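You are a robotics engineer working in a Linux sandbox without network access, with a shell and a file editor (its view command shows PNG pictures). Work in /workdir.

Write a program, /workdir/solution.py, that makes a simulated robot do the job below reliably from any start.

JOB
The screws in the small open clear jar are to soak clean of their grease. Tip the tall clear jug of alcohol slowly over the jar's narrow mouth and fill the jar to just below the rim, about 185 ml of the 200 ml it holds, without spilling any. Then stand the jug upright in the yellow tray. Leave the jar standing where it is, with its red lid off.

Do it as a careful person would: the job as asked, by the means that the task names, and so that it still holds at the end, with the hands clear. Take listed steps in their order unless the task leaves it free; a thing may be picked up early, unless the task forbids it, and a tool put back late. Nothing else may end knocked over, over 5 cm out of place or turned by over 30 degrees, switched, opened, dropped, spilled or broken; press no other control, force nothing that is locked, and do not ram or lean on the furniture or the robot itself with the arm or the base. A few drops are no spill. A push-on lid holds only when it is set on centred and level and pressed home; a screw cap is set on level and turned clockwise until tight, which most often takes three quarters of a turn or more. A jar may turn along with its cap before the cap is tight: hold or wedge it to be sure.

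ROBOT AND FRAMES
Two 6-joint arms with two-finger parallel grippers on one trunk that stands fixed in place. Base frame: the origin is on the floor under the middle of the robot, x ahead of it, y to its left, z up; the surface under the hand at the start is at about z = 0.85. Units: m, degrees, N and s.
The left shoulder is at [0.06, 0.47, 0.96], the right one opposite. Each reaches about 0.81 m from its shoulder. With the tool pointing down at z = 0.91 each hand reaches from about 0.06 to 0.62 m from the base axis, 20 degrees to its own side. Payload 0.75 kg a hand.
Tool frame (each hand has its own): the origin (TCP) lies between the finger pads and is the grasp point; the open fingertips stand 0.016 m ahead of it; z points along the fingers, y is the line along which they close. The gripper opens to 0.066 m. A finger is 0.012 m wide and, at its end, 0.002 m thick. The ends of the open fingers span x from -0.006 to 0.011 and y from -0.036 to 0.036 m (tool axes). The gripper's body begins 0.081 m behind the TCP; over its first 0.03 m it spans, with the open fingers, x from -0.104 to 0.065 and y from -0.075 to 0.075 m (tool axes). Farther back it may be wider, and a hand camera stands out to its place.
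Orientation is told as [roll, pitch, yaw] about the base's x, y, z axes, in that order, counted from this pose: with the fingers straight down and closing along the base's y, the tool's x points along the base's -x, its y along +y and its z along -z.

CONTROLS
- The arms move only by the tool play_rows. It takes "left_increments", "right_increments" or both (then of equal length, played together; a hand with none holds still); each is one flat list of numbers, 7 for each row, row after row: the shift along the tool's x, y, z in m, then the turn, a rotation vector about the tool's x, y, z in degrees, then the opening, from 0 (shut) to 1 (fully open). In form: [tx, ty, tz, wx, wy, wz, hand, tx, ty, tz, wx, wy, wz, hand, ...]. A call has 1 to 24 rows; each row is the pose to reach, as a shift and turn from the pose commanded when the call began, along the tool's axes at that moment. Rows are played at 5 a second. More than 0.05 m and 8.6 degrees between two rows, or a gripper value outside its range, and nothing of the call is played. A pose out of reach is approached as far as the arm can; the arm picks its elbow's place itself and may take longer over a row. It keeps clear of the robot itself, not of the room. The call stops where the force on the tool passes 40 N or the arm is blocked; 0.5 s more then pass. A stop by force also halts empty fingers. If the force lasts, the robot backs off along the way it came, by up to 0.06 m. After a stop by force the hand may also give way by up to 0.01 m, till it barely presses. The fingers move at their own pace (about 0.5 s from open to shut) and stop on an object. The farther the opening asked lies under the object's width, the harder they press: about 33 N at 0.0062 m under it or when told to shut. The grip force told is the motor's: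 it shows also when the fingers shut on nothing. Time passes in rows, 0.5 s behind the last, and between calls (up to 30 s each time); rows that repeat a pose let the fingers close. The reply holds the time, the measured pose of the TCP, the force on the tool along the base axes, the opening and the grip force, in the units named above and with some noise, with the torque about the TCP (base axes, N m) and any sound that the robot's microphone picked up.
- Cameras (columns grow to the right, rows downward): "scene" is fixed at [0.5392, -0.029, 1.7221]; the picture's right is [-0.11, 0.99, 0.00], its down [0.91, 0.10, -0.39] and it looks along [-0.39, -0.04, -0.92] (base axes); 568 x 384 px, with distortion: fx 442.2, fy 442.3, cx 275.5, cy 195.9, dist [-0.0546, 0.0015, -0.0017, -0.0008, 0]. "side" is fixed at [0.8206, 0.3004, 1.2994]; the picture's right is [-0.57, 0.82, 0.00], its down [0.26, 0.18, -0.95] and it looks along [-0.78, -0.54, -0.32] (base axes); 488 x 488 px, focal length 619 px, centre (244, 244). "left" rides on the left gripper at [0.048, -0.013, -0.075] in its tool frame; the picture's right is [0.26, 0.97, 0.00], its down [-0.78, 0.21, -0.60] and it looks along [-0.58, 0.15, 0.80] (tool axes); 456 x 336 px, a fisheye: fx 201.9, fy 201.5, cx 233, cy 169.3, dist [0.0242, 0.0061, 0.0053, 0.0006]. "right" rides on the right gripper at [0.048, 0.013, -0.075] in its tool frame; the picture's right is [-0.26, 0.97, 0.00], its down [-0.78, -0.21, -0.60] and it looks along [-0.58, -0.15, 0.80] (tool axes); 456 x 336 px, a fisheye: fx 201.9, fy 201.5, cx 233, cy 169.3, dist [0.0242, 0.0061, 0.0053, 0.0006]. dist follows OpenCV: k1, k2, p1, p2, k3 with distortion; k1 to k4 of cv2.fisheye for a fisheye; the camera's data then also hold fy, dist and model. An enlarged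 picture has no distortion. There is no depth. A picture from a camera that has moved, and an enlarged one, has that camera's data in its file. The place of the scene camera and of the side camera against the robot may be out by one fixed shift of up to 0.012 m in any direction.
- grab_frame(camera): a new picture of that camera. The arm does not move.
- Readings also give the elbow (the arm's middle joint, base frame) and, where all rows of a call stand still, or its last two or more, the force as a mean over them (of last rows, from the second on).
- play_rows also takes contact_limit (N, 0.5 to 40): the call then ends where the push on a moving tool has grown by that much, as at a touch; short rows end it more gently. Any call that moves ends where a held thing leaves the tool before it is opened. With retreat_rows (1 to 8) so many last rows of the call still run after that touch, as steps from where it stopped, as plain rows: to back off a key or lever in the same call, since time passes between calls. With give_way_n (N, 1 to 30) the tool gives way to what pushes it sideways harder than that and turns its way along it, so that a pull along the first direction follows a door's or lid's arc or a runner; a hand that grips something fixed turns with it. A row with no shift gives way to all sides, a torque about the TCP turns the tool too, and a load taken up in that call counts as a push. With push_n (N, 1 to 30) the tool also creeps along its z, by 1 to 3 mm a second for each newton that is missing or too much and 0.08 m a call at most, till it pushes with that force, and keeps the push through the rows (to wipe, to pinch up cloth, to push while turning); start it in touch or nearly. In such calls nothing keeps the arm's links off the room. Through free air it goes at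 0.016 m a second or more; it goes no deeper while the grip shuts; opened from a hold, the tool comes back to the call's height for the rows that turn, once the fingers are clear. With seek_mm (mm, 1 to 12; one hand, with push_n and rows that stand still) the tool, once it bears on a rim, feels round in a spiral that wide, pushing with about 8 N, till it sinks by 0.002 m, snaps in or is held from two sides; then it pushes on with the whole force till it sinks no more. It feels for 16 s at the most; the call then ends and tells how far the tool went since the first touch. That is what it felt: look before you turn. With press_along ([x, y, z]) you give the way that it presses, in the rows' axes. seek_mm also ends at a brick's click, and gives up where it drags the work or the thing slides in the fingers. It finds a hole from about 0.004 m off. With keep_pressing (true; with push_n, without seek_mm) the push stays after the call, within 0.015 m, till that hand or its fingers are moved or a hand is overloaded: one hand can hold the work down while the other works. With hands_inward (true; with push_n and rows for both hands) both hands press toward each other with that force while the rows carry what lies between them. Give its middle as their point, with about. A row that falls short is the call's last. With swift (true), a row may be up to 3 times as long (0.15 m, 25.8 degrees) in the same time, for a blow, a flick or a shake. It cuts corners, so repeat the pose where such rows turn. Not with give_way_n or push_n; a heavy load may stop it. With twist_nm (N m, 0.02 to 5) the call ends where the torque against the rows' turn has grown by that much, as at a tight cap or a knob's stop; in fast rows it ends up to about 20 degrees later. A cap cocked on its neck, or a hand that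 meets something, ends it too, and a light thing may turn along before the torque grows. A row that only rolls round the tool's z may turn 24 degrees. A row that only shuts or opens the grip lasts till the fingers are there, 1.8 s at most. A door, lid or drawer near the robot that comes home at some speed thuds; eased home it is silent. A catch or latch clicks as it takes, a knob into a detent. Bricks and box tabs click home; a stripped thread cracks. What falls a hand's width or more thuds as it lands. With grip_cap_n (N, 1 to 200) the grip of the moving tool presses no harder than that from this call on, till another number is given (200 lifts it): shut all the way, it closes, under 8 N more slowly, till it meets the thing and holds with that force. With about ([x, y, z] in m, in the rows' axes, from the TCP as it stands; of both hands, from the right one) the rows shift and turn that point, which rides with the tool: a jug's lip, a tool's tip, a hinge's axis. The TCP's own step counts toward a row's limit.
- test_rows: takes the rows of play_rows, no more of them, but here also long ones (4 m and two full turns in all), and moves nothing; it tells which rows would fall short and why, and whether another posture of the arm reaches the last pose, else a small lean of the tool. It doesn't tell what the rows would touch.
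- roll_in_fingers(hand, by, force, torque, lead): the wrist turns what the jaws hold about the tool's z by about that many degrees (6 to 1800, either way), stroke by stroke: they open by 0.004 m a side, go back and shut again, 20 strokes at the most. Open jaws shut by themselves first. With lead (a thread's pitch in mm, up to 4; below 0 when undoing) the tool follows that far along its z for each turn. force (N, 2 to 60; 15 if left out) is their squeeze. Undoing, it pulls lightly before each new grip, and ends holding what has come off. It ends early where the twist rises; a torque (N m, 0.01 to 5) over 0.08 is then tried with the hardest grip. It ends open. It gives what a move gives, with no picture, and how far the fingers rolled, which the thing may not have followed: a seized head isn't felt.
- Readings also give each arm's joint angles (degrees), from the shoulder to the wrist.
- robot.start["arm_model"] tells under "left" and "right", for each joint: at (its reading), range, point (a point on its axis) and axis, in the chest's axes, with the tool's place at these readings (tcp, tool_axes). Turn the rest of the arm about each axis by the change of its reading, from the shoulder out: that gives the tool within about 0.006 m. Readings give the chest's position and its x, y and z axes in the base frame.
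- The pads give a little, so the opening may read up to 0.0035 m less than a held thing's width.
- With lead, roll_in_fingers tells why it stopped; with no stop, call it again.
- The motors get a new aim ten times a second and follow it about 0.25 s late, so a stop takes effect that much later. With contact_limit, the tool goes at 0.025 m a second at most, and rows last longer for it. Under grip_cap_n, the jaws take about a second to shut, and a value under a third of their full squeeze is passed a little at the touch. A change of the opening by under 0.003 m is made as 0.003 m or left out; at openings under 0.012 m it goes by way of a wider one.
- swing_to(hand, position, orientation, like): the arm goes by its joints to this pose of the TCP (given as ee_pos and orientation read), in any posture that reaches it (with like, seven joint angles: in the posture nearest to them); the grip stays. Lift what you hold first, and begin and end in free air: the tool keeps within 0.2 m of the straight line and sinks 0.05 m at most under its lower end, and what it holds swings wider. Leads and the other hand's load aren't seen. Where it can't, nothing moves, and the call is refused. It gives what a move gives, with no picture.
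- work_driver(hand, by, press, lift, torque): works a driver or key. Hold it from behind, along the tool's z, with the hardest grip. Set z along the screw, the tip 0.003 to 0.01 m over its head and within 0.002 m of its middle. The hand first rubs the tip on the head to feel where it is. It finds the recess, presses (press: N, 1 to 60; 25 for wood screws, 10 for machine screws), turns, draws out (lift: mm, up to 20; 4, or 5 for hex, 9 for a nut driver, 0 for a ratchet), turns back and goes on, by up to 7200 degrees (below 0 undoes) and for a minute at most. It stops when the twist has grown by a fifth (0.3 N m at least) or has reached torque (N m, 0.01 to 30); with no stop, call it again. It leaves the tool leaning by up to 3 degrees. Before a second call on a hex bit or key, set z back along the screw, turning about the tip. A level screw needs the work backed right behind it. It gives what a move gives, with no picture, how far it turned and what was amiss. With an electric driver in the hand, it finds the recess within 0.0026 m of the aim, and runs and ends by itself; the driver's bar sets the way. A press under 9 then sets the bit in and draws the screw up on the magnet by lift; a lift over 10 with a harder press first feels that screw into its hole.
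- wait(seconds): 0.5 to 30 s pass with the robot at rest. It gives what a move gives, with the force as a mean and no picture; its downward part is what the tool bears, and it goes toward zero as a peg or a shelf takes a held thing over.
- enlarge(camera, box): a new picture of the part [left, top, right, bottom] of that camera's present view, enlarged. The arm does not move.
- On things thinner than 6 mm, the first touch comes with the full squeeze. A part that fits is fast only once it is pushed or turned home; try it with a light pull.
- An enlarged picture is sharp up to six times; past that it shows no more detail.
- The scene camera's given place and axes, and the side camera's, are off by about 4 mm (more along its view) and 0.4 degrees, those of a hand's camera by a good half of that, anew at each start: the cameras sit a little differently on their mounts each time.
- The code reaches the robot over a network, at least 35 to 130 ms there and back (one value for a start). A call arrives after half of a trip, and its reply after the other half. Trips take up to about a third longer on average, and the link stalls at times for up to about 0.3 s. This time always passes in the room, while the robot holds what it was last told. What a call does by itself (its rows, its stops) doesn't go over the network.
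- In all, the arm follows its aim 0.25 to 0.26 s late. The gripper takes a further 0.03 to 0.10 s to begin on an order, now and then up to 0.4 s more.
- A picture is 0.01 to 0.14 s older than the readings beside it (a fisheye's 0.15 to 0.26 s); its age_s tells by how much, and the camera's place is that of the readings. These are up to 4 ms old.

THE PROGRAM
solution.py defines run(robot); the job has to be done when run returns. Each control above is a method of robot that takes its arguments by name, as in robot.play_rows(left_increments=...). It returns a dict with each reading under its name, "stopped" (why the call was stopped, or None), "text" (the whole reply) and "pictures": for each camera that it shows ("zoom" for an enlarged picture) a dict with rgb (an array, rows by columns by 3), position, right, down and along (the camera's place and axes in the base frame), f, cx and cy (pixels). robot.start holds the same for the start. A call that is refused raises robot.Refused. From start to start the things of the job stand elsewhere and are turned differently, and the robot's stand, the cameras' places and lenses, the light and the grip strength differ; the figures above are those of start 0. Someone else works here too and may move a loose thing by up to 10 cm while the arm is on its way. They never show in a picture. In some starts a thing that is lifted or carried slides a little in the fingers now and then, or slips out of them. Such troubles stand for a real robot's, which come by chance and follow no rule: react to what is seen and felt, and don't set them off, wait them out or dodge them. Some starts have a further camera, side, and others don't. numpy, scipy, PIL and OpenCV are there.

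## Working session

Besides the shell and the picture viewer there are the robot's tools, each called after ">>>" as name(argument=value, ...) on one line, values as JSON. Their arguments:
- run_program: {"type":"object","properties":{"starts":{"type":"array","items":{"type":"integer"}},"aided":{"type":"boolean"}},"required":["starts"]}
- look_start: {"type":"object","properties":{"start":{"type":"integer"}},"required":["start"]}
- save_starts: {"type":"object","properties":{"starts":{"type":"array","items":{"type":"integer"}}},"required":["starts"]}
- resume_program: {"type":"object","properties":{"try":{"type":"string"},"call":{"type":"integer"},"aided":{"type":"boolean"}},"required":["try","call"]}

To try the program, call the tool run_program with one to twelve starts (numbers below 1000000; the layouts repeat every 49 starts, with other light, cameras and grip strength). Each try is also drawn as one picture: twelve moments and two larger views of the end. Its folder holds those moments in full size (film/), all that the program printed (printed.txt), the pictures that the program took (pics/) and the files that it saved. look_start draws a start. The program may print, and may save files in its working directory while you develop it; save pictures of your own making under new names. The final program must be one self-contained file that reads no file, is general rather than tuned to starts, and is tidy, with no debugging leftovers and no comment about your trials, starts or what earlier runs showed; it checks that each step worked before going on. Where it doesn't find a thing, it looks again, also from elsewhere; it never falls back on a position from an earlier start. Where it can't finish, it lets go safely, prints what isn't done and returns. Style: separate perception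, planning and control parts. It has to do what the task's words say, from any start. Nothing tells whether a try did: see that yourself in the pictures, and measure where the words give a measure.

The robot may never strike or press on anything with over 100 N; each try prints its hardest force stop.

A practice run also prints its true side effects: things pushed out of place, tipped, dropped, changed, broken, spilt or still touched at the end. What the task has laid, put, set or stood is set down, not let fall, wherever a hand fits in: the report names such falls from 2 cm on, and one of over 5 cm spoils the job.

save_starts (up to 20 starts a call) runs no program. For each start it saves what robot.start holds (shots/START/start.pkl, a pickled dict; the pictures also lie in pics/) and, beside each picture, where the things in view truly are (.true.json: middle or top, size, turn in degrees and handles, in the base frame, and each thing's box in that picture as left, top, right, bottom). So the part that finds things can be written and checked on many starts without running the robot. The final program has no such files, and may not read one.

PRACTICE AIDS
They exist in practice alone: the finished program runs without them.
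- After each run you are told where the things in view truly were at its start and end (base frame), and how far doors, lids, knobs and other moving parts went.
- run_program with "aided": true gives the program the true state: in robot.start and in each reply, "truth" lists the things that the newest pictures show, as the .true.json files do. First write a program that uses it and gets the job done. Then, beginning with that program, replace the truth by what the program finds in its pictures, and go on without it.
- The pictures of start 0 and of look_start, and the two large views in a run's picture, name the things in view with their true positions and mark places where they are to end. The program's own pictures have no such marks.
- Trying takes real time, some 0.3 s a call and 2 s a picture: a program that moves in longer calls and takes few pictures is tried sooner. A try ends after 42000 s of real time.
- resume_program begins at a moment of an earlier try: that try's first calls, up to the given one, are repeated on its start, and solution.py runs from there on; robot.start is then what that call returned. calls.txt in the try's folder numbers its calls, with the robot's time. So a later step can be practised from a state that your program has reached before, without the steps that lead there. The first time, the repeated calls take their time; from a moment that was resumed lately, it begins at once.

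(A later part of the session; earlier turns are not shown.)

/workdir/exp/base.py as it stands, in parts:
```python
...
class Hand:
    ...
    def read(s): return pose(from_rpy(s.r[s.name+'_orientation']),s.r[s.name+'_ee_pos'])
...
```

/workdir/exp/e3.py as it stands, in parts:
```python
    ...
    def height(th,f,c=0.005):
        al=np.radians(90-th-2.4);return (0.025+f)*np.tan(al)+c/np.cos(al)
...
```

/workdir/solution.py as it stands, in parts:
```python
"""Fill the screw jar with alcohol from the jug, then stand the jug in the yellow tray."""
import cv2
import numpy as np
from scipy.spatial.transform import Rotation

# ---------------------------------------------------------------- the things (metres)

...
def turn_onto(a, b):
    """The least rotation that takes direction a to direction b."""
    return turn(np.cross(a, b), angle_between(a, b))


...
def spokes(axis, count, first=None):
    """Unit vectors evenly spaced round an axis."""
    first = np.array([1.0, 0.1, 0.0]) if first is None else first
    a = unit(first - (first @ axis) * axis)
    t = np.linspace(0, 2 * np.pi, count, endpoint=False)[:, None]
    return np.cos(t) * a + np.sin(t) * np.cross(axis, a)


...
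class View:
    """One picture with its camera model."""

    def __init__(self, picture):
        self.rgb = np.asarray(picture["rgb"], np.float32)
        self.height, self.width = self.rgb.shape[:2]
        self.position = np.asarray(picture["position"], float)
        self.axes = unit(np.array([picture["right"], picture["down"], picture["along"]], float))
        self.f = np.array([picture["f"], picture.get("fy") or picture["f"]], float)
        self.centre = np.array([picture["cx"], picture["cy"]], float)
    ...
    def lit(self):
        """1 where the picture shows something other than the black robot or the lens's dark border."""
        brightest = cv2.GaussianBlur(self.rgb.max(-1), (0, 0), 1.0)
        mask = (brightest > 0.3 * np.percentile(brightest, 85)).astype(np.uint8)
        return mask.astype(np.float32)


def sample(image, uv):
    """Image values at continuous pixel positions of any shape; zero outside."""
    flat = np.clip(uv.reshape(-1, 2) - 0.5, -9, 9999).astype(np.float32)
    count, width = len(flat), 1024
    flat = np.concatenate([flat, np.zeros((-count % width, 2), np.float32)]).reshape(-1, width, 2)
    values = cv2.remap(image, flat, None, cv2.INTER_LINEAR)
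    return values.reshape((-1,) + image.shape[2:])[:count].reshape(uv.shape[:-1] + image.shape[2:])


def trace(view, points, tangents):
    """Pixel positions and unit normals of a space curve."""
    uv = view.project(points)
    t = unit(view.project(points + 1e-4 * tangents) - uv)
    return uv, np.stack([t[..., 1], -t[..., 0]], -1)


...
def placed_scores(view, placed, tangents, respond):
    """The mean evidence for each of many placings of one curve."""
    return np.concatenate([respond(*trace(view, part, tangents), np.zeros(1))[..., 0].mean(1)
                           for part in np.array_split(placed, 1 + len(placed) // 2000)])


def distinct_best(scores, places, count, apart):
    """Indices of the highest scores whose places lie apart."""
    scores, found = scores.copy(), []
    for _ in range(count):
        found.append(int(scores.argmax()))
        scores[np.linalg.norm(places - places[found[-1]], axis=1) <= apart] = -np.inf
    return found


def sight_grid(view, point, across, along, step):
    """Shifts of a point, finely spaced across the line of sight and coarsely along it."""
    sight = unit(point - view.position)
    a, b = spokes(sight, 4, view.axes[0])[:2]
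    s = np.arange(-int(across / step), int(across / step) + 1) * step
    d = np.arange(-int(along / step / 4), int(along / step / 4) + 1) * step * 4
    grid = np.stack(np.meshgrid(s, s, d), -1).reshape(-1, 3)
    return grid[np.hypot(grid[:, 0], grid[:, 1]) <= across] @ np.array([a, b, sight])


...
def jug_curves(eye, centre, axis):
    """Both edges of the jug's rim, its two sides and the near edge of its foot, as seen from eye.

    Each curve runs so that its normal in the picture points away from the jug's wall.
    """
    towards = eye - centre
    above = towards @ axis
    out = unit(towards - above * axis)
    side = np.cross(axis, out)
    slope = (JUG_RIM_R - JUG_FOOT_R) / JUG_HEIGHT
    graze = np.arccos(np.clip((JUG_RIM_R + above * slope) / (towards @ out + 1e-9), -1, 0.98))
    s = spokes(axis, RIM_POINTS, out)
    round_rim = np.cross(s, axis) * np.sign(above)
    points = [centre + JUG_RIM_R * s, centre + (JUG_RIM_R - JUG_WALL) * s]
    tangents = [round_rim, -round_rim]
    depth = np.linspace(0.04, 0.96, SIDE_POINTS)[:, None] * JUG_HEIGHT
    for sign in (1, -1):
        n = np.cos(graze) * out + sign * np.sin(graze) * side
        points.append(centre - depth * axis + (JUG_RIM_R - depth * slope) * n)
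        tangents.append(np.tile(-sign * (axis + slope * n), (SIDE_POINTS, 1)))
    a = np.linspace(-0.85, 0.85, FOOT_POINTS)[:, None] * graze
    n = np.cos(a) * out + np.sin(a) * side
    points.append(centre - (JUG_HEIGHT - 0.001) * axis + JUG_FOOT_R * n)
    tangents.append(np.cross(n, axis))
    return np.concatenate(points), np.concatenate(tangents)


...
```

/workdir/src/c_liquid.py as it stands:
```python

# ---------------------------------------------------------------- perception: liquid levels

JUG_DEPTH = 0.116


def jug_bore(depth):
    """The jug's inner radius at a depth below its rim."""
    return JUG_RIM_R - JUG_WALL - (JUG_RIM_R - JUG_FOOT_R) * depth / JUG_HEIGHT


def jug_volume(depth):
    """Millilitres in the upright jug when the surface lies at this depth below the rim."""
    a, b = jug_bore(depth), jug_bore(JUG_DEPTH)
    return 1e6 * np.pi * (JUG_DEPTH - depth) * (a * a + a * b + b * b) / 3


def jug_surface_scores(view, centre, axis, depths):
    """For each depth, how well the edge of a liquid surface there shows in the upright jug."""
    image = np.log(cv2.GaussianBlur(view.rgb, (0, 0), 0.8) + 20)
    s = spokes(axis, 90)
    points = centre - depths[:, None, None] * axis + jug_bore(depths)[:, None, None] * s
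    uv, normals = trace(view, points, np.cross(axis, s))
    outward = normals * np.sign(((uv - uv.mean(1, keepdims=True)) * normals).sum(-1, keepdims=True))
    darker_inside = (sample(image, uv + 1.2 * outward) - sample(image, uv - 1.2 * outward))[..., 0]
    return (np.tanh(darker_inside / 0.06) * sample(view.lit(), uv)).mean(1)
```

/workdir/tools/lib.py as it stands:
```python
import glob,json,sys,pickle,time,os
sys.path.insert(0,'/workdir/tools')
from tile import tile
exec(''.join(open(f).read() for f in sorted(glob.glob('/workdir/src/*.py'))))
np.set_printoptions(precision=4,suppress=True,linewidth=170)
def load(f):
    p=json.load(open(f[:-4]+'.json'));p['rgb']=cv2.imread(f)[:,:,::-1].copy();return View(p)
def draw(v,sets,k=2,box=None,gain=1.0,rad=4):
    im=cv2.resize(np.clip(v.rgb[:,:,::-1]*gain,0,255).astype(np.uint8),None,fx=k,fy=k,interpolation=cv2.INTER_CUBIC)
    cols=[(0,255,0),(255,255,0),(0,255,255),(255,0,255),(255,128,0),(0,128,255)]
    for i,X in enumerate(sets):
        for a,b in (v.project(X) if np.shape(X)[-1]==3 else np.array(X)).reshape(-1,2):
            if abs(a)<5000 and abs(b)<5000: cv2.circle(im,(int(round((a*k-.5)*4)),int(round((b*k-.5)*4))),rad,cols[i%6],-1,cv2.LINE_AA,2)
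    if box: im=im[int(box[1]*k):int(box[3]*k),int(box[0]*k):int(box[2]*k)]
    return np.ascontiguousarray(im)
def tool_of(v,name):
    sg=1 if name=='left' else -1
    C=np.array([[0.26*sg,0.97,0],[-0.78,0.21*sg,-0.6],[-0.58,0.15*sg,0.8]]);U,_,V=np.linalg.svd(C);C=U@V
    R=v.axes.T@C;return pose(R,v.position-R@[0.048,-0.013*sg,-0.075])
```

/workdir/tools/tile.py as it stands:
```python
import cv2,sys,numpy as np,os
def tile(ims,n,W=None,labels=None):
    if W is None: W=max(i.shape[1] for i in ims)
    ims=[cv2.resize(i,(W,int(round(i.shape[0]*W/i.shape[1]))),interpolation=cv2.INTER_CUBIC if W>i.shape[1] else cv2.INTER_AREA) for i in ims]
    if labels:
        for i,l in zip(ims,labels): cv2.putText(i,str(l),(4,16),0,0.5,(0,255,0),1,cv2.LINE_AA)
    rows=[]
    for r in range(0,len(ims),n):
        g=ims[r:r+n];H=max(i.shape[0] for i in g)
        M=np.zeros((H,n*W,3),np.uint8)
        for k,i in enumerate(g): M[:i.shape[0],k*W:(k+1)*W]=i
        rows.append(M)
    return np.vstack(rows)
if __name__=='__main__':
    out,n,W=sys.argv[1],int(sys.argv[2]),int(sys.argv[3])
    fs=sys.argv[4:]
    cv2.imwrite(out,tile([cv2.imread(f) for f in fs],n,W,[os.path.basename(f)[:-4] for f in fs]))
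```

View /workdir/my/a.png

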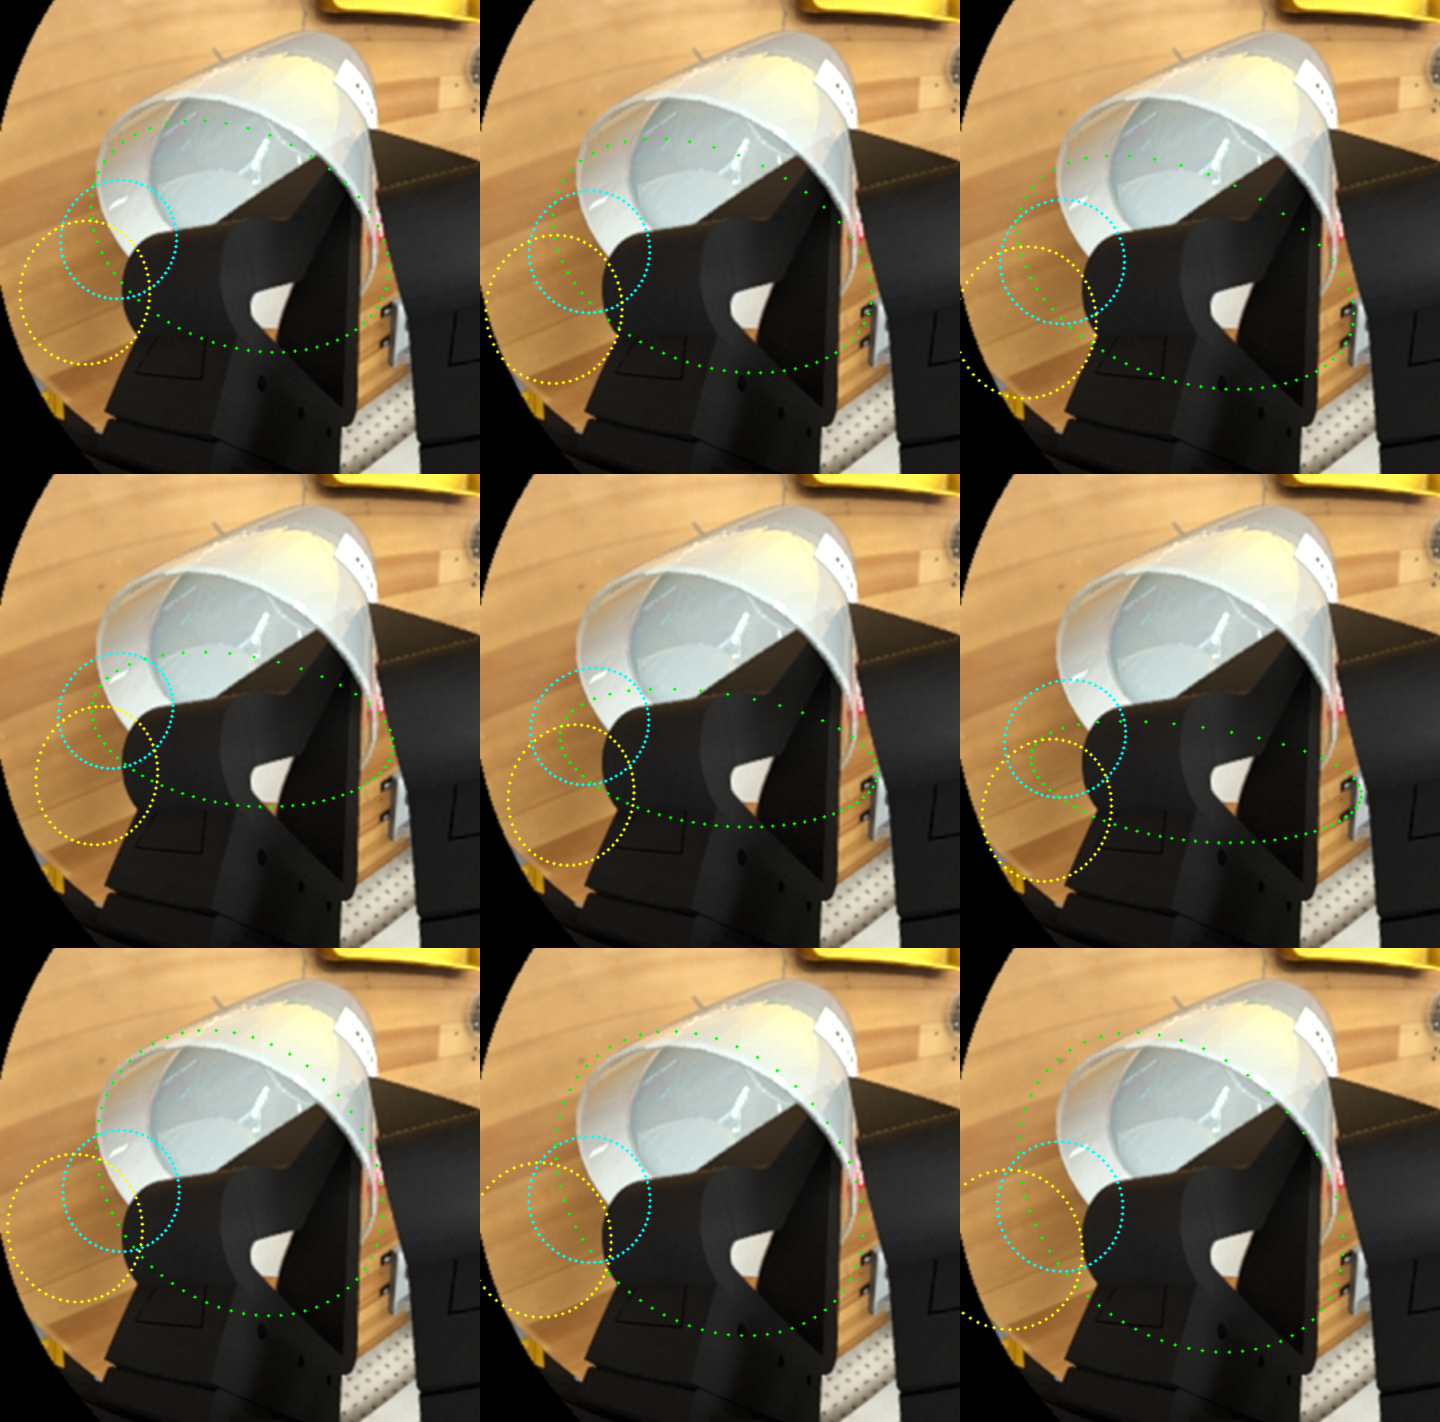

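```bash
cd /workdir; mkdir -p old; cp -r src old/src1; python3 - <<'EOF'
import pickle
d=pickle.load(open('shots/0/start.pkl','rb'))
m=d['arm_model']['right']
for k,v in m.items(): print(k,v)
EOF
cat > src/a_geometry.py <<'EOF'
"""Fill the screw jar with alcohol from the jug, then stand the jug in the yellow tray.

The jug is too wide for the gripper, so one hand pinches its wall at the rim and pours over the opposite side,
while the other hand's camera watches the lip and the level in the jar. Lengths are in metres, angles in degrees
unless noted, and poses are 4 x 4 matrices in the base frame.
"""
import cv2
import numpy as np
from scipy.spatial.transform import Rotation

# ================================================================ the things

TABLE_Z = 0.85
JUG_HEIGHT, JUG_RIM_R, JUG_FOOT_R, JUG_WALL = 0.120, 0.041, 0.036, 0.002
JUG_TAPER = (JUG_RIM_R - JUG_FOOT_R) / JUG_HEIGHT
JAR_HEIGHT, JAR_BODY_R, JAR_NECK_R = 0.0825, 0.033, 0.025
RING_HEIGHT, RING_R = 0.067, 0.0265
RING_TO_MOUTH = JAR_HEIGHT - RING_HEIGHT
TRAY_HALF, TRAY_HEIGHT, TRAY_FLOOR = np.array([0.10, 0.07]), 0.030, 0.003

# ================================================================ geometry

UP = np.array([0.0, 0.0, 1.0])


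def norm(v):
    return np.linalg.norm(v, axis=-1)


def dot(a, b):
    return (a * b).sum(-1)


def unit(v):
    v = np.asarray(v, float)
    return v / (norm(v)[..., None] + 1e-12)


def heading(degrees):
    a = np.radians(degrees)
    return np.stack([np.cos(a), np.sin(a), np.zeros_like(a)], -1)


def azimuth(v):
    return np.degrees(np.arctan2(v[..., 1], v[..., 0]))


def wrapped(degrees):
    return (degrees + 180) % 360 - 180


def angle_between(a, b):
    return np.degrees(np.arccos(np.clip(dot(unit(a), unit(b)), -1, 1)))


def turn(axis, degrees):
    vectors = unit(axis) * np.radians(degrees)[..., None]
    return Rotation.from_rotvec(vectors.reshape(-1, 3)).as_matrix().reshape(vectors.shape + (3,))


def turn_onto(a, b):
    """The least rotation that takes direction a to direction b."""
    return turn(np.cross(a, b), angle_between(a, b))


def pose(R, p):
    p = np.asarray(p, float)
    T = np.zeros(np.broadcast_shapes(R.shape[:-2], p.shape[:-1]) + (4, 4))
    T[..., :3, :3], T[..., :3, 3], T[..., 3, 3] = R, p, 1
    return T


def standing(centre, axis=UP):
    return pose(turn_onto(UP, axis), centre)


def origin(T):
    return T[..., :3, 3]


def axis_of(T):
    return T[..., :3, 2]


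def shifted(T, d):
    return pose(T[..., :3, :3], origin(T) + d)


def inverse(T):
    return np.linalg.inv(T)


def apply(T, points):
    """One point or a list of points, carried by one pose or by many."""
    points = np.asarray(points, float)
    moved = np.atleast_2d(points) @ np.swapaxes(T[..., :3, :3], -1, -2) + origin(T)[..., None, :]
    return moved[..., 0, :] if points.ndim == 1 else moved


def blend(A, B, s):
    """Poses at the fractions s of the straight way from A to B."""
    s = np.asarray(s)[:, None]
    w = Rotation.from_matrix(A[:3, :3].T @ B[:3, :3]).as_rotvec()
    return pose(A[:3, :3] @ Rotation.from_rotvec(w * s).as_matrix(), (1 - s) * origin(A) + s * origin(B))


def separation(A, B):
    """Distance and angle between poses."""
    cosine = ((A[..., :3, :3] * B[..., :3, :3]).sum((-1, -2)) - 1) / 2
    return norm(origin(A) - origin(B)), np.degrees(np.arccos(np.clip(cosine, -1, 1)))


def spokes(axis, count, first=(1.0, 0.1, 0.0)):
    """Unit vectors evenly spaced round an axis."""
    a = unit(first - dot(first, axis) * axis)
    t = np.linspace(0, 2 * np.pi, count, endpoint=False)[:, None]
    return np.cos(t) * a + np.sin(t) * np.cross(axis, a)


def mesh(*ranges):
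    """All combinations of values from several ranges, one a row."""
    return np.stack(np.meshgrid(*ranges, indexing="ij"), -1).reshape(-1, len(ranges))


def cylinder_points(levels, count=12):
    """Points on circles round the z axis, given as (height, radius)."""
    return np.concatenate([z * UP + r * spokes(UP, count) for z, r in levels])


JUG_POINTS = cylinder_points([(0, JUG_RIM_R), (-JUG_HEIGHT, JUG_FOOT_R)], 16)
JAR_POINTS = cylinder_points([(RING_TO_MOUTH, JAR_NECK_R), (0, 0.028), (-0.017, JAR_BODY_R), (-0.04, JAR_BODY_R),
                              (-RING_HEIGHT, JAR_BODY_R)])

EOF
cat > src/b_fit.py <<'EOF'

# ================================================================ perception: pictures and outline fits

class View:
    """One picture with its camera model."""

    def __init__(self, picture):
        self.rgb = np.asarray(picture["rgb"], np.float32)
        self.height, self.width = self.rgb.shape[:2]
        self.position = np.asarray(picture["position"], float)
        self.axes = unit(np.array([picture["right"], picture["down"], picture["along"]], float))
        self.f = np.array([picture["f"], picture.get("fy") or picture["f"]], float)
        self.centre = np.array([picture["cx"], picture["cy"]], float)
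        self.dist = picture.get("dist")
        self.fisheye = picture.get("model") == "fisheye"

    def project(self, points):
        c = (np.asarray(points, float) - self.position) @ self.axes.T
        xy, z = c[..., :2], c[..., 2:]
        if self.fisheye:
            r = norm(xy)[..., None] + 1e-12
            a = np.arctan2(r, z)
            k, a2 = self.dist, a * a
            xy = xy / r * a * (1 + a2 * (k[0] + a2 * (k[1] + a2 * (k[2] + a2 * k[3]))))
        else:
            xy = xy / np.maximum(z, 1e-4)
            if self.dist is not None:
                k1, k2, p1, p2, k3 = self.dist
                x, y = np.moveaxis(np.clip(xy, -1.5, 1.5), -1, 0)
                r2 = x * x + y * y
                g = 1 + r2 * (k1 + r2 * (k2 + r2 * k3))
                xy = np.stack([x * g + 2 * p1 * x * y + p2 * (r2 + 2 * x * x),
                               y * g + p1 * (r2 + 2 * y * y) + 2 * p2 * x * y], -1)
        return xy * self.f + self.centre

    def pixels_per_metre(self, point):
        return float(self.f[0] / norm(point - self.position))

    def inside(self, uv, margin=1.0):
        return ((uv > margin) & (uv < np.array([self.width, self.height]) - margin)).all(-1)

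    def box_around(self, point, reach):
        """The square of pixels that covers this much to each side of a point, kept inside the picture."""
        half = int(np.clip(reach * self.pixels_per_metre(point), 16, self.height // 2 - 1))
        u, v = np.clip(self.project(point), half, np.array([self.width, self.height]) - half).astype(int)
        return [int(u - half), int(v - half), int(u + half), int(v + half)]

    def channels(self, blur):
        return np.moveaxis(cv2.GaussianBlur(self.rgb, (0, 0), blur), -1, 0)

    def redness(self):
        r, g, b = self.channels(0.6)
        return np.clip((r - g - np.maximum(g - b, 0)) / (r + g + b + 30), 0, 1)

    def tints(self):
        """How yellow and how blue each pixel is, whatever its brightness."""
        r, g, b = self.channels(0.8) + 8
        return np.dstack([(2 * g - r - b) / (r + g + b), np.log(b / r)])

    def lit(self):
        """1 where the picture shows something other than the black robot or the lens's dark border."""
        brightest = cv2.GaussianBlur(self.rgb.max(-1), (0, 0), 1.0)
        return (brightest > 0.3 * np.percentile(brightest[::4, ::4], 85)).astype(np.float32)


def sample(image, uv):
    """Image values at continuous pixel positions of any shape; zero outside."""
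    flat = np.clip(uv.reshape(-1, 2) - 0.5, -9, 9999).astype(np.float32)
    count, width = len(flat), 1024
    flat = np.concatenate([flat, np.zeros((-count % width, 2), np.float32)]).reshape(-1, width, 2)
    values = cv2.remap(image, flat, None, cv2.INTER_LINEAR)
    return values.reshape((-1,) + image.shape[2:])[:count].reshape(uv.shape[:-1] + image.shape[2:])


def trace(view, points, tangents):
    """Pixel positions and unit normals of a space curve."""
    uv = view.project(points)
    t = unit(view.project(points + 1e-4 * tangents) - uv)
    return uv, np.stack([t[..., 1], -t[..., 0]], -1)


def fit_outline(view, guess, curves, evidence, widths, doubt):
    """Pulls a thing's outline onto the picture; returns its pose and the evidence at each point of the outline.

    curves(pose) gives points and tangents, evidence(uv, normals) a number from 0 to 1 for each place. widths are
    the capture ranges in pixels, coarse to fine; doubt is that about the guess's place, lean and spin (radians).
    """
    def beside(uv, normals, offsets):
        return evidence(uv[:, None] + normals[:, None] * offsets[:, None], normals[:, None])

    x, T = np.zeros(6), guess
    prior = 1 / np.repeat(doubt, [3, 2, 1]) ** 2
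    for width in np.repeat(widths, 4):
        points, tangents = curves(T)
        uv, normals = trace(view, points, tangents)
        offsets = np.linspace(-2.5, 2.5, 21) * width
        pull = beside(uv, normals, offsets) ** 2 * np.exp(-0.5 * (offsets / width) ** 2)
        miss = (pull * offsets).sum(1) / (pull.sum(1) + 1e-9)
        weight = pull.max(1) / (0.5 * width + 0.5) ** 2
        slope = dot(view.project(points[:, None] + 1e-4 * np.eye(3)) - uv[:, None], normals[:, None]) / 1e-4
        J = np.hstack([slope, np.cross(points - origin(T), slope)])
        x += np.linalg.solve(J.T * weight @ J + np.diag(prior), 1.3 * J.T @ (weight * miss) - prior * x)
        T = pose(cv2.Rodrigues(x[3:])[0] @ guess[:3, :3], origin(guess) + x[:3])
    return T, beside(*trace(view, *curves(T)), np.array([-0.7, 0, 0.7]) * widths[-1]).max(1)


def placed_scores(view, placed, tangents, evidence):
    """The mean evidence for each of many placings of one curve."""
    return np.concatenate([evidence(*trace(view, part, tangents)).mean(1)
                           for part in np.array_split(placed, 1 + len(placed) // 2000)])


def distinct_best(scores, places, count, apart):
    """Indices of the highest scores whose places lie apart."""
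    scores, found = scores.ravel().copy(), []
    for _ in range(count):
        found.append(int(scores.argmax()))
        scores[norm(places - places[found[-1]]) <= apart] = -np.inf
    return found


def sight_grid(view, point, across, along, step):
    """Shifts of a point, finely spaced across the line of sight and coarsely along it."""
    sight = unit(point - view.position)
    s = np.arange(-int(across / step), int(across / step) + 1) * step
    grid = mesh(s, s, np.arange(-int(along / step / 4), int(along / step / 4) + 1) * step * 4)
    return grid[norm(grid[:, :2]) <= across] @ np.array([*spokes(sight, 4, view.axes[0])[:2], sight])


# ================================================================ perception: the jar, by the red ring on its neck

def ring_curve(ring):
    s = spokes(axis_of(ring), 72)
    return origin(ring) + RING_R * s, np.cross(axis_of(ring), s)


def ring_evidence(view, scale, blur=0.0):
    """By how much a thin line is redder than both its sides."""
    red = cv2.GaussianBlur(view.redness(), (0, 0), max(blur, 0.1))
    half = max(0.0035 * scale, 2.0) + blur

    def evidence(uv, normals):
        sides = np.maximum(sample(red, uv + half * normals), sample(red, uv - half * normals))
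        return np.tanh(np.maximum(sample(red, uv) - sides, 0) / 0.08)
    return evidence


def fit_ring(view, guess, across=0.0, along=0.0, lean=0.003):
    """The ring's pose near a guess, and the share of the ring that is seen."""
    if across:
        step = max(0.002, across / 22)
        scale = view.pixels_per_metre(origin(guess))
        points, tangents = ring_curve(guess)
        shifts = sight_grid(view, origin(guess), across, along, step)
        scores = placed_scores(view, points[::2] + shifts[:, None], tangents[::2],
                               ring_evidence(view, scale, 0.4 * step * scale))
        guess = shifted(guess, shifts[scores.argmax()])
    scale = view.pixels_per_metre(origin(guess))
    widths = np.maximum(np.array([0.003, 0.002, 0.0015]) * scale, 1.0)
    ring, seen = fit_outline(view, guess, ring_curve, ring_evidence(view, scale), widths,
                             (max(along, 0.01), lean, lean))
    return ring, float((seen > 0.4).mean())


# ================================================================ perception: the jug, by its outline

def jug_curves(eye, jug):
    """Both edges of the jug's rim, its two sides and the near edge of its foot, as seen from eye.

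    Each curve runs so that its normal in the picture points away from the jug's wall.
    """
    centre, axis = origin(jug), axis_of(jug)
    above = (eye - centre) @ axis
    out = unit(eye - centre - above * axis)
    side = np.cross(axis, out)
    graze = np.arccos(np.clip((JUG_RIM_R + above * JUG_TAPER) / ((eye - centre) @ out + 1e-9), -1, 0.98))
    s = spokes(axis, 48, out)
    round_rim = np.cross(s, axis) * np.sign(above)
    points = [centre + JUG_RIM_R * s, centre + (JUG_RIM_R - JUG_WALL) * s]
    tangents = [round_rim, -round_rim]
    depth = np.linspace(0.04, 0.96, 18)[:, None] * JUG_HEIGHT
    for sign in (1, -1):
        n = np.cos(graze) * out + sign * np.sin(graze) * side
        points.append(centre - depth * axis + (JUG_RIM_R - depth * JUG_TAPER) * n)
        tangents.append(np.tile(-sign * (axis + JUG_TAPER * n), (len(depth), 1)))
    a = np.linspace(-0.85, 0.85, 16)[:, None] * graze
    n = np.cos(a) * out + np.sin(a) * side
    points.append(centre - (JUG_HEIGHT - 0.001) * axis + JUG_FOOT_R * n)
    tangents.append(np.cross(n, axis))
    return np.concatenate(points), np.concatenate(tangents)


def jug_evidence(view, blur=0.7):
    """Colour steps across a curve, where the side towards the jug's wall is not the black robot."""
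    image = np.log(cv2.GaussianBlur(view.rgb, (0, 0), blur) + 20)
    tint = image - 0.6 * image.mean(-1, keepdims=True)
    lit = view.lit()

    def step(uv, way):
        return norm(sample(tint, uv + blur * way) - sample(tint, uv - blur * way))

    def evidence(uv, normals):
        edge = np.maximum(step(uv, normals) - step(uv, normals[..., ::-1] * [1, -1]), 0)
        return edge / (edge + 0.04) * sample(lit, uv - 1.5 * normals) * view.inside(uv, 2)
    return evidence


def refine_jug(view, guesses, doubt=(0.006, 0.08, 0.08)):
    """The best of the fits from several guesses, and the share of the outline that it finds."""
    evidence = jug_evidence(view)
    widths = np.maximum(np.array([0.002, 0.001, 0.0005]) * view.pixels_per_metre(origin(guesses[0])), 0.8)
    fits = [fit_outline(view, guess, lambda T: jug_curves(view.position, T), evidence, widths, doubt)
            for guess in guesses]
    jug, seen = max(fits, key=lambda fit: fit[1].mean())
    return jug, float(seen.mean())


def fit_jug(view, guess, across=0.01, along=0.01, lean=0.1):
    """The jug's pose (origin in the middle of its rim) within some distance of a guess, and the fit's quality."""
    step = max(0.0015, across / 16)
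    coarse = jug_evidence(view, max(0.7, 0.5 * step * view.pixels_per_metre(origin(guess))))
    points, tangents = jug_curves(view.position, guess)
    shifts = sight_grid(view, origin(guess), across, along, step)
    scores = placed_scores(view, points[::2] + shifts[:, None], tangents[::2], coarse)
    return refine_jug(view, shifted(guess, shifts[distinct_best(scores, shifts, 4, 0.005)]),
                      (max(along, 0.01), lean, lean))


def search_held_jug(view, jug, pinch):
    """The held jug after it may have turned about the pinch or slid along its own axis."""
    angles = np.linspace(-9, 9, 7)
    moves = mesh(angles, angles, angles[::2], np.arange(0, 37, 4.0))
    turns = Rotation.from_rotvec(moves[:, :3] @ jug[:3, :3].T, degrees=True).as_matrix()
    changes = pose(turns, pinch - turns @ pinch - turns @ axis_of(jug) * moves[:, 3:] / 1000)
    points, tangents = jug_curves(view.position, jug)
    scores = placed_scores(view, apply(changes, points[::2]), tangents[::2], jug_evidence(view, 2.0))
    return refine_jug(view, [jug, *(changes[distinct_best(scores, moves, 5, 6.1)] @ jug)])

EOF
cat > src/c_bench.py <<'EOF'

# ================================================================ perception: the bench as a whole

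CELL = 0.0025
BENCH_X, BENCH_Y = np.arange(0.12, 0.72, CELL), np.arange(-0.62, 0.62, CELL)
BENCH_SHAPE = (len(BENCH_X), len(BENCH_Y))
BENCH_CELLS = mesh(BENCH_X, BENCH_Y, [0.0])


def from_above(view, image, z):
    """An image laid out on the level plane at height z over the bench."""
    return sample(image, view.project(BENCH_CELLS + z * UP).reshape(BENCH_SHAPE + (2,)))


def disc(radius, hole=-1.0):
    s = np.arange(-round(radius / CELL), round(radius / CELL) + 1) * CELL
    r = np.hypot(*np.meshgrid(s, s))
    return ((r <= radius) & (r >= hole)).astype(np.float32)


def mean_under(image, kernel):
    return cv2.filter2D(image, -1, kernel / np.abs(kernel).sum(), borderType=cv2.BORDER_CONSTANT)


def best_cells(scores, z, count):
    return BENCH_CELLS[distinct_best(scores, BENCH_CELLS, count, 0.05)] + z * UP


def tints_against_wood(view):
    """The picture's tints, less those of the bench top, which is what most of the bench shows."""
    tints = view.tints()
    top = (from_above(view, view.lit(), TABLE_Z) > 0.99) & (BENCH_X[:, None] > 0.27)
    return tints - np.median(from_above(view, tints, TABLE_Z)[top], 0) if top.any() else tints


def jar_candidates(view):
    """Places where the picture shows something like a thin red ring at the jar's height."""
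    z = TABLE_Z + RING_HEIGHT
    thin = cv2.morphologyEx(from_above(view, view.redness(), z), cv2.MORPH_TOPHAT, np.uint8(disc(0.006)))
    return best_cells(mean_under(np.tanh(thin / 0.06), disc(RING_R + 0.002, RING_R - 0.002)), z, 3)


def jug_candidates(view):
    """Places of the jug's rim where the picture shows a light grey patch as wide as its liquid."""
    yellow, blue = np.moveaxis(tints_against_wood(view), -1, 0)
    brightness = view.rgb.mean(-1)
    light = np.clip(4 * brightness / np.percentile(brightness, 75) - 1.8, 0, 1)
    grey = np.exp(-((blue - 0.8) / 0.45) ** 2 - (yellow / 0.12) ** 2) * light
    return best_cells(mean_under(from_above(view, np.float32(grey), TABLE_Z + 0.045), disc(0.034)),
                      TABLE_Z + JUG_HEIGHT, 5)


def tray_curves(eye, tray):
    """The tray's four sides: at the rim, or at the foot where a side faces the eye. Normals point outwards."""
    points, tangents = [], []
    for out in heading(np.arange(0.0, 360, 90)):
        along = np.cross(out, UP)
        reach, length = np.abs(out[:2]) @ TRAY_HALF, np.abs(along[:2]) @ TRAY_HALF - 0.015
        facing = apply(inverse(tray), eye) @ out > reach + 0.02
        middle = (reach - 0.003) * out - TRAY_HEIGHT * UP if facing else reach * out
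        points.append(middle + np.linspace(-length, length, 20)[:, None] * along)
        tangents.append(np.tile(along, (20, 1)))
    return apply(tray, np.concatenate(points)), np.concatenate(tangents) @ tray[:3, :3].T


def find_tray(view, near=None, reach=1.0, up=UP):
    """The tray's pose (origin in the middle of its rim), and the share of its outline that is seen."""
    yellow = np.float32(np.tanh((tints_against_wood(view)[..., 0] - 0.07) / 0.04)) * view.lit()
    z = TABLE_Z + TRAY_HEIGHT if near is None else near[2]
    layout = np.ascontiguousarray(from_above(view, yellow, z - 0.005)[::2, ::2])
    cells = BENCH_CELLS.reshape(BENCH_SHAPE + (3,))[::2, ::2] + z * UP
    allowed = 1.0 if near is None else norm(cells - near) < reach
    s = np.arange(-28, 29) * 2 * CELL
    best = []
    for yaw in np.arange(0.0, 180, 6):
        beyond = (np.abs(mesh(s, s, [0.0]) @ turn(UP, yaw))[:, :2] - TRAY_HALF).max(1).reshape(len(s), len(s))
        scores = (mean_under(layout, np.float32(2.0 * (beyond < 0) - 1.0 * (beyond < 0.015))) + 1) * allowed
        best.append((scores.max(), yaw, cells.reshape(-1, 3)[scores.argmax()]))
    _, yaw, centre = max(best, key=lambda found: found[0])
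    scale, lit = view.pixels_per_metre(centre), view.lit()

    def evidence(uv, normals):
        inner, outer = uv - 1.5 * normals, uv + 1.5 * normals
        step = np.maximum(sample(yellow, inner), 0) - np.maximum(sample(yellow, outer), 0)
        return np.clip(step, 0, 1) * (0.3 + 0.7 * sample(lit, outer)) * view.inside(uv, 3)

    tray, seen = fit_outline(view, pose(turn_onto(UP, up) @ turn(UP, yaw), centre),
                             lambda T: tray_curves(view.position, T), evidence,
                             np.maximum(np.array([0.006, 0.003, 0.002]) * scale, 1.0), (0.004, 0.01, 0.05))
    return tray, float((seen > 0.25).mean())


class Clutter:
    """How far each place on the bench lies from anything but bare bench top, the jug and the jar aside."""

    def __init__(self, view, jug, jar):
        yellow, blue = np.moveaxis(tints_against_wood(view), -1, 0)
        bare = np.float32((np.abs(yellow) < 0.075) & (np.abs(blue) < 0.5)) * view.lit()
        for outline in (apply(standing(jug), 1.1 * JUG_POINTS), apply(standing(jar), 1.1 * JAR_POINTS)):
            cv2.fillConvexPoly(bare, cv2.convexHull(np.int32(view.project(outline))), 1.0)
        bare = cv2.medianBlur(np.uint8(from_above(view, bare, TABLE_Z + 0.01) > 0.5), 7)
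        self.distance = cv2.distanceTransform(np.pad(bare, 1), cv2.DIST_L2, 5)[1:-1, 1:-1] * CELL

    def room(self, points):
        cells = (points[..., :2] - [BENCH_X[0], BENCH_Y[0]]) / CELL + 0.5
        return sample(self.distance, cells[..., ::-1])

EOF
mv src/c_liquid.py src/d_liquid.py
cat > my/t8.py <<'EOF'
exec(open('tools/lib.py').read())
cam=sys.argv[1];ims=[]
for s in map(int,sys.argv[2:]):
    f=f'shots/{s}/pics/000_{cam}.png'
    if not os.path.exists(f): continue
    v=load(f);T={}
    for g in glob.glob(f'shots/{s}/pics/*.true.json'):
        for t in json.load(open(g))['things']: T[t['name']]=t
    jug=np.array(T['alcohol jug']['centre'])+[0,0,.06];jar=np.array(T['screw jar']['centre']);jar[2]=.917;tr=T['kitting tray']
    t0=time.time()
    R=[fit_ring(v,standing(c),0.008) for c in jar_candidates(v)]
    J=[fit_jug(v,standing(c),0.02,0.0,0.01) for c in jug_candidates(v)]
    tray,q=find_tray(v);t0=time.time()-t0
    fm=lambda L,true:' '.join(('[%.2f]' if norm(origin(a)[:2]-true[:2])<0.03 else '%.2f')%b for a,b in L)
    print(s,'jar',fm(R,jar),'| jug',fm(J,jug),'| tray %.2f'%q,np.round((origin(tray)-tr['centre']-[0,0,.015])*1000),np.round((azimuth(tray[:3,0])-tr['yaw']+90)%180-90),'t %.1f'%t0)
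    if len(ims)<12:
        c=Clutter(v,jug,jar);im=np.clip(from_above(v,v.rgb,0.86),0,255)[:,:,::-1].astype(np.uint8).copy()
        im[c.distance==0]=im[c.distance==0]//2+np.uint8([100,0,100]);im[np.abs(c.distance-0.06)<0.0015]=(0,255,0);ims.append(im[::-1,::-1].copy())
cv2.imwrite('my/a.png',tile(ims,3,600))
EOF
sed -i 's/^JUG_DEPTH = 0.116/JUG_DEPTH = 0.116/' src/d_liquid.py; python3 my/t8.py scene $(seq 0 38)
```

```text
at [48.97, -2.93, 0.0, 77.93, -0.02, 105.52, 48.88]
range [[-175.0, 175.0], [-104.0, 70.0], [0.0, 0.0], [2.0, 178.0], [-175.0, 175.0], [-105.0, 126.0], [-175.0, 175.0]]
point [[0.06, -0.47, -0.048], [0.06, -0.47, 0.0], [0.06, -0.47, 0.0], [0.089, -0.4367, 0.3026], [0.2158, -0.291, 0.3544], [0.2792, -0.2181, 0.3803], [0.2786, -0.2188, 0.2755]]
axis [[0.0, 0.0, 1.0], [-0.7543, 0.6565, 0.0], [0.0, 0.0, 0.0], [-0.7543, 0.6565, 0.0], [0.6341, 0.7287, 0.2588], [-0.7543, 0.6566, -0.0004], [-0.0057, -0.0071, -1.0]]
slides [False, False, False, False, False, False, False]
tcp [0.2782, -0.2195, 0.1805]
tool_axes [[-1.0, -0.0006, 0.005], [-0.0006, 1.0, -0.0071], [-0.005, -0.0071, -1.0]]
0 jar [1.00] 0.14 0.12 | jug [0.76] 0.14 0.13 0.21 0.19 | tray 0.96 [-2.  1. -1.] -0.0 t 0.7
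1 jar [1.00] 0.19 0.36 | jug [0.78] 0.25 0.34 0.42 0.26 | tray 0.50 [ 1. -1.  4.] 1.0 t 0.7
2 jar [0.93] 0.06 0.07 | jug 0.32 0.26 [0.60] 0.33 0.32 | tray 1.00 [1. 3. 1.] 0.0 t 0.7
3 jar [1.00] 0.15 0.25 | jug [0.64] 0.15 0.16 0.20 0.15 | tray 0.45 [-24.  22.  -1.] 90.0 t 0.6
4 jar [1.00] 0.18 0.15 | jug [0.76] 0.40 0.27 0.33 [0.55] | tray 1.00 [  2. -12.   1.] -0.0 t 0.6
5 jar [0.81] 0.21 0.31 | jug [0.71] [0.72] 0.31 0.31 0.25 | tray 1.00 [-8. -7.  6.] -0.0 t 0.6
6 jar [1.00] 0.14 0.21 | jug [0.78] 0.79 0.63 0.27 0.31 | tray 1.00 [-13.  14.  -2.] -0.0 t 0.6
7 jar [1.00] 0.10 0.04 | jug [0.76] 0.16 0.10 0.16 0.19 | tray 0.96 [-8.  2.  8.] -0.0 t 0.6
8 jar [1.00] 0.32 0.18 | jug [0.74] 0.25 0.20 0.15 0.15 | tray 0.78 [-4.  4. -0.] 0.0 t 0.6
9 jar [0.68] 0.29 0.31 | jug [0.73] 0.34 [0.73] 0.59 0.32 | tray 1.00 [-1. -7.  5.] 0.0 t 0.6
10 jar [0.85] 0.18 0.22 | jug [0.77] 0.28 0.15 0.17 0.23 | tray 0.60 [  8. -11.  -1.] 0.0 t 0.6
11 jar [0.97] 0.10 0.31 | jug [0.78] 0.43 0.41 0.24 0.29 | tray 0.96 [-11.  10.  -2.] 0.0 t 0.6
12 jar [1.00] 0.07 0.03 | jug [0.70] 0.09 0.14 0.10 0.10 | tray 0.97 [ 7. 12. -5.] 0.0 t 0.7
13 jar [1.00] 0.18 0.21 | jug [0.73] [0.74] 0.41 0.35 0.34 | tray 1.00 [ 4.  5. -2.] -0.0 t 0.7
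14 jar [1.00] 0.32 0.49 | jug [0.71] 0.42 0.21 0.22 0.23 | tray 1.00 [ 2. -5.  4.] -1.0 t 0.6
15 jar [1.00] 0.18 0.15 | jug [0.76] 0.11 0.23 0.11 0.25 | tray 1.00 [-1.  7.  5.] -0.0 t 0.6
16 jar 0.25 0.06 0.18 | jug 0.47 [0.72] 0.59 0.34 0.27 | tray 1.00 [-3. -7. 10.] -0.0 t 0.6
17 jar [1.00] 0.29 0.04 | jug 0.21 [0.78] 0.36 0.35 [0.79] | tray 0.85 [-3. -2. -3.] -0.0 t 0.6
18 jar [1.00] 0.17 0.18 | jug [0.74] 0.26 0.24 0.26 0.28 | tray 1.00 [-17.  12.   4.] 0.0 t 0.6
19 jar [1.00] 0.22 0.17 | jug [0.77] [0.77] 0.23 0.16 0.18 | tray 1.00 [3. 6. 2.] 0.0 t 0.6
20 jar [1.00] 0.26 0.32 | jug [0.76] [0.77] 0.37 0.31 0.29 | tray 1.00 [ 3. -9.  4.] -0.0 t 0.6
21 jar [0.92] 0.18 0.15 | jug [0.53] 0.18 0.15 0.32 0.15 | tray 1.00 [19. 12. -0.] -0.0 t 0.6
22 jar [1.00] 0.36 0.28 | jug [0.71] 0.10 0.10 0.10 0.09 | tray 0.99 [ 9. -6. -6.] 0.0 t 0.6
23 jar [1.00] 0.19 0.22 | jug [0.77] 0.26 0.25 0.15 0.18 | tray 0.74 [-4. 14.  0.] 0.0 t 0.6
24 jar [1.00] 0.15 0.24 | jug [0.82] 0.27 0.14 0.23 0.17 | tray 0.46 [-17.  34.  -1.] 90.0 t 0.6
25 jar [1.00] 0.32 0.06 | jug [0.76] 0.24 0.21 0.23 0.34 | tray 0.99 [ 0.  3. -1.] -0.0 t 0.7
26 jar [1.00] 0.28 0.35 | jug [0.77] 0.18 0.17 0.30 0.16 | tray 1.00 [ 3. -2.  0.] 0.0 t 0.6
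27 jar [1.00] 0.36 0.06 | jug [0.75] [0.76] 0.30 0.29 0.21 | tray 1.00 [-10.   2.   4.] -0.0 t 0.6
28 jar [1.00] 0.14 0.25 | jug [0.80] 0.38 0.28 0.26 0.25 | tray 0.61 [-2.  8. -4.] 1.0 t 0.6
29 jar [0.90] 0.21 0.15 | jug [0.68] 0.15 0.15 0.25 0.17 | tray 0.97 [11.  6.  7.] 0.0 t 0.6
30 jar [1.00] 0.15 0.08 | jug [0.77] [0.78] 0.43 0.10 0.34 | tray 1.00 [-6. 12.  9.] -0.0 t 0.6
31 jar [1.00] 0.26 0.26 | jug [0.78] [0.78] 0.34 0.40 0.38 | tray 1.00 [-10.  10.  -1.] 1.0 t 0.6
32 jar [1.00] 0.03 0.11 | jug [0.81] 0.21 0.23 0.24 0.23 | tray 0.62 [-10.  -1.   3.] 0.0 t 0.6
33 jar [0.90] 0.17 0.14 | jug [0.76] [0.76] 0.28 0.62 0.27 | tray 1.00 [  1. -11.   6.] 0.0 t 0.6
34 jar [0.86] 0.18 0.24 | jug [0.56] 0.32 0.28 0.29 0.24 | tray 0.60 [-8. 11. -2.] 1.0 t 0.6
35 jar [0.86] 0.26 0.18 | jug [0.69] 0.24 0.17 0.28 0.42 | tray 0.89 [-8.  2. -0.] 0.0 t 0.7
36 jar [0.97] 0.12 0.14 | jug [0.59] 0.22 0.20 0.33 0.16 | tray 0.85 [ -2. -11.   0.] 0.0 t 0.7
37 jar [1.00] 0.35 0.11 | jug [0.76] 0.13 0.23 0.14 0.15 | tray 0.82 [ 9.  1. -0.] -0.0 t 0.7
38 jar [1.00] 0.15 0.08 | jug 0.20 [0.72] 0.24 0.24 0.24 | tray 0.82 [-4. 10.  1.] 1.0 t 0.7
```

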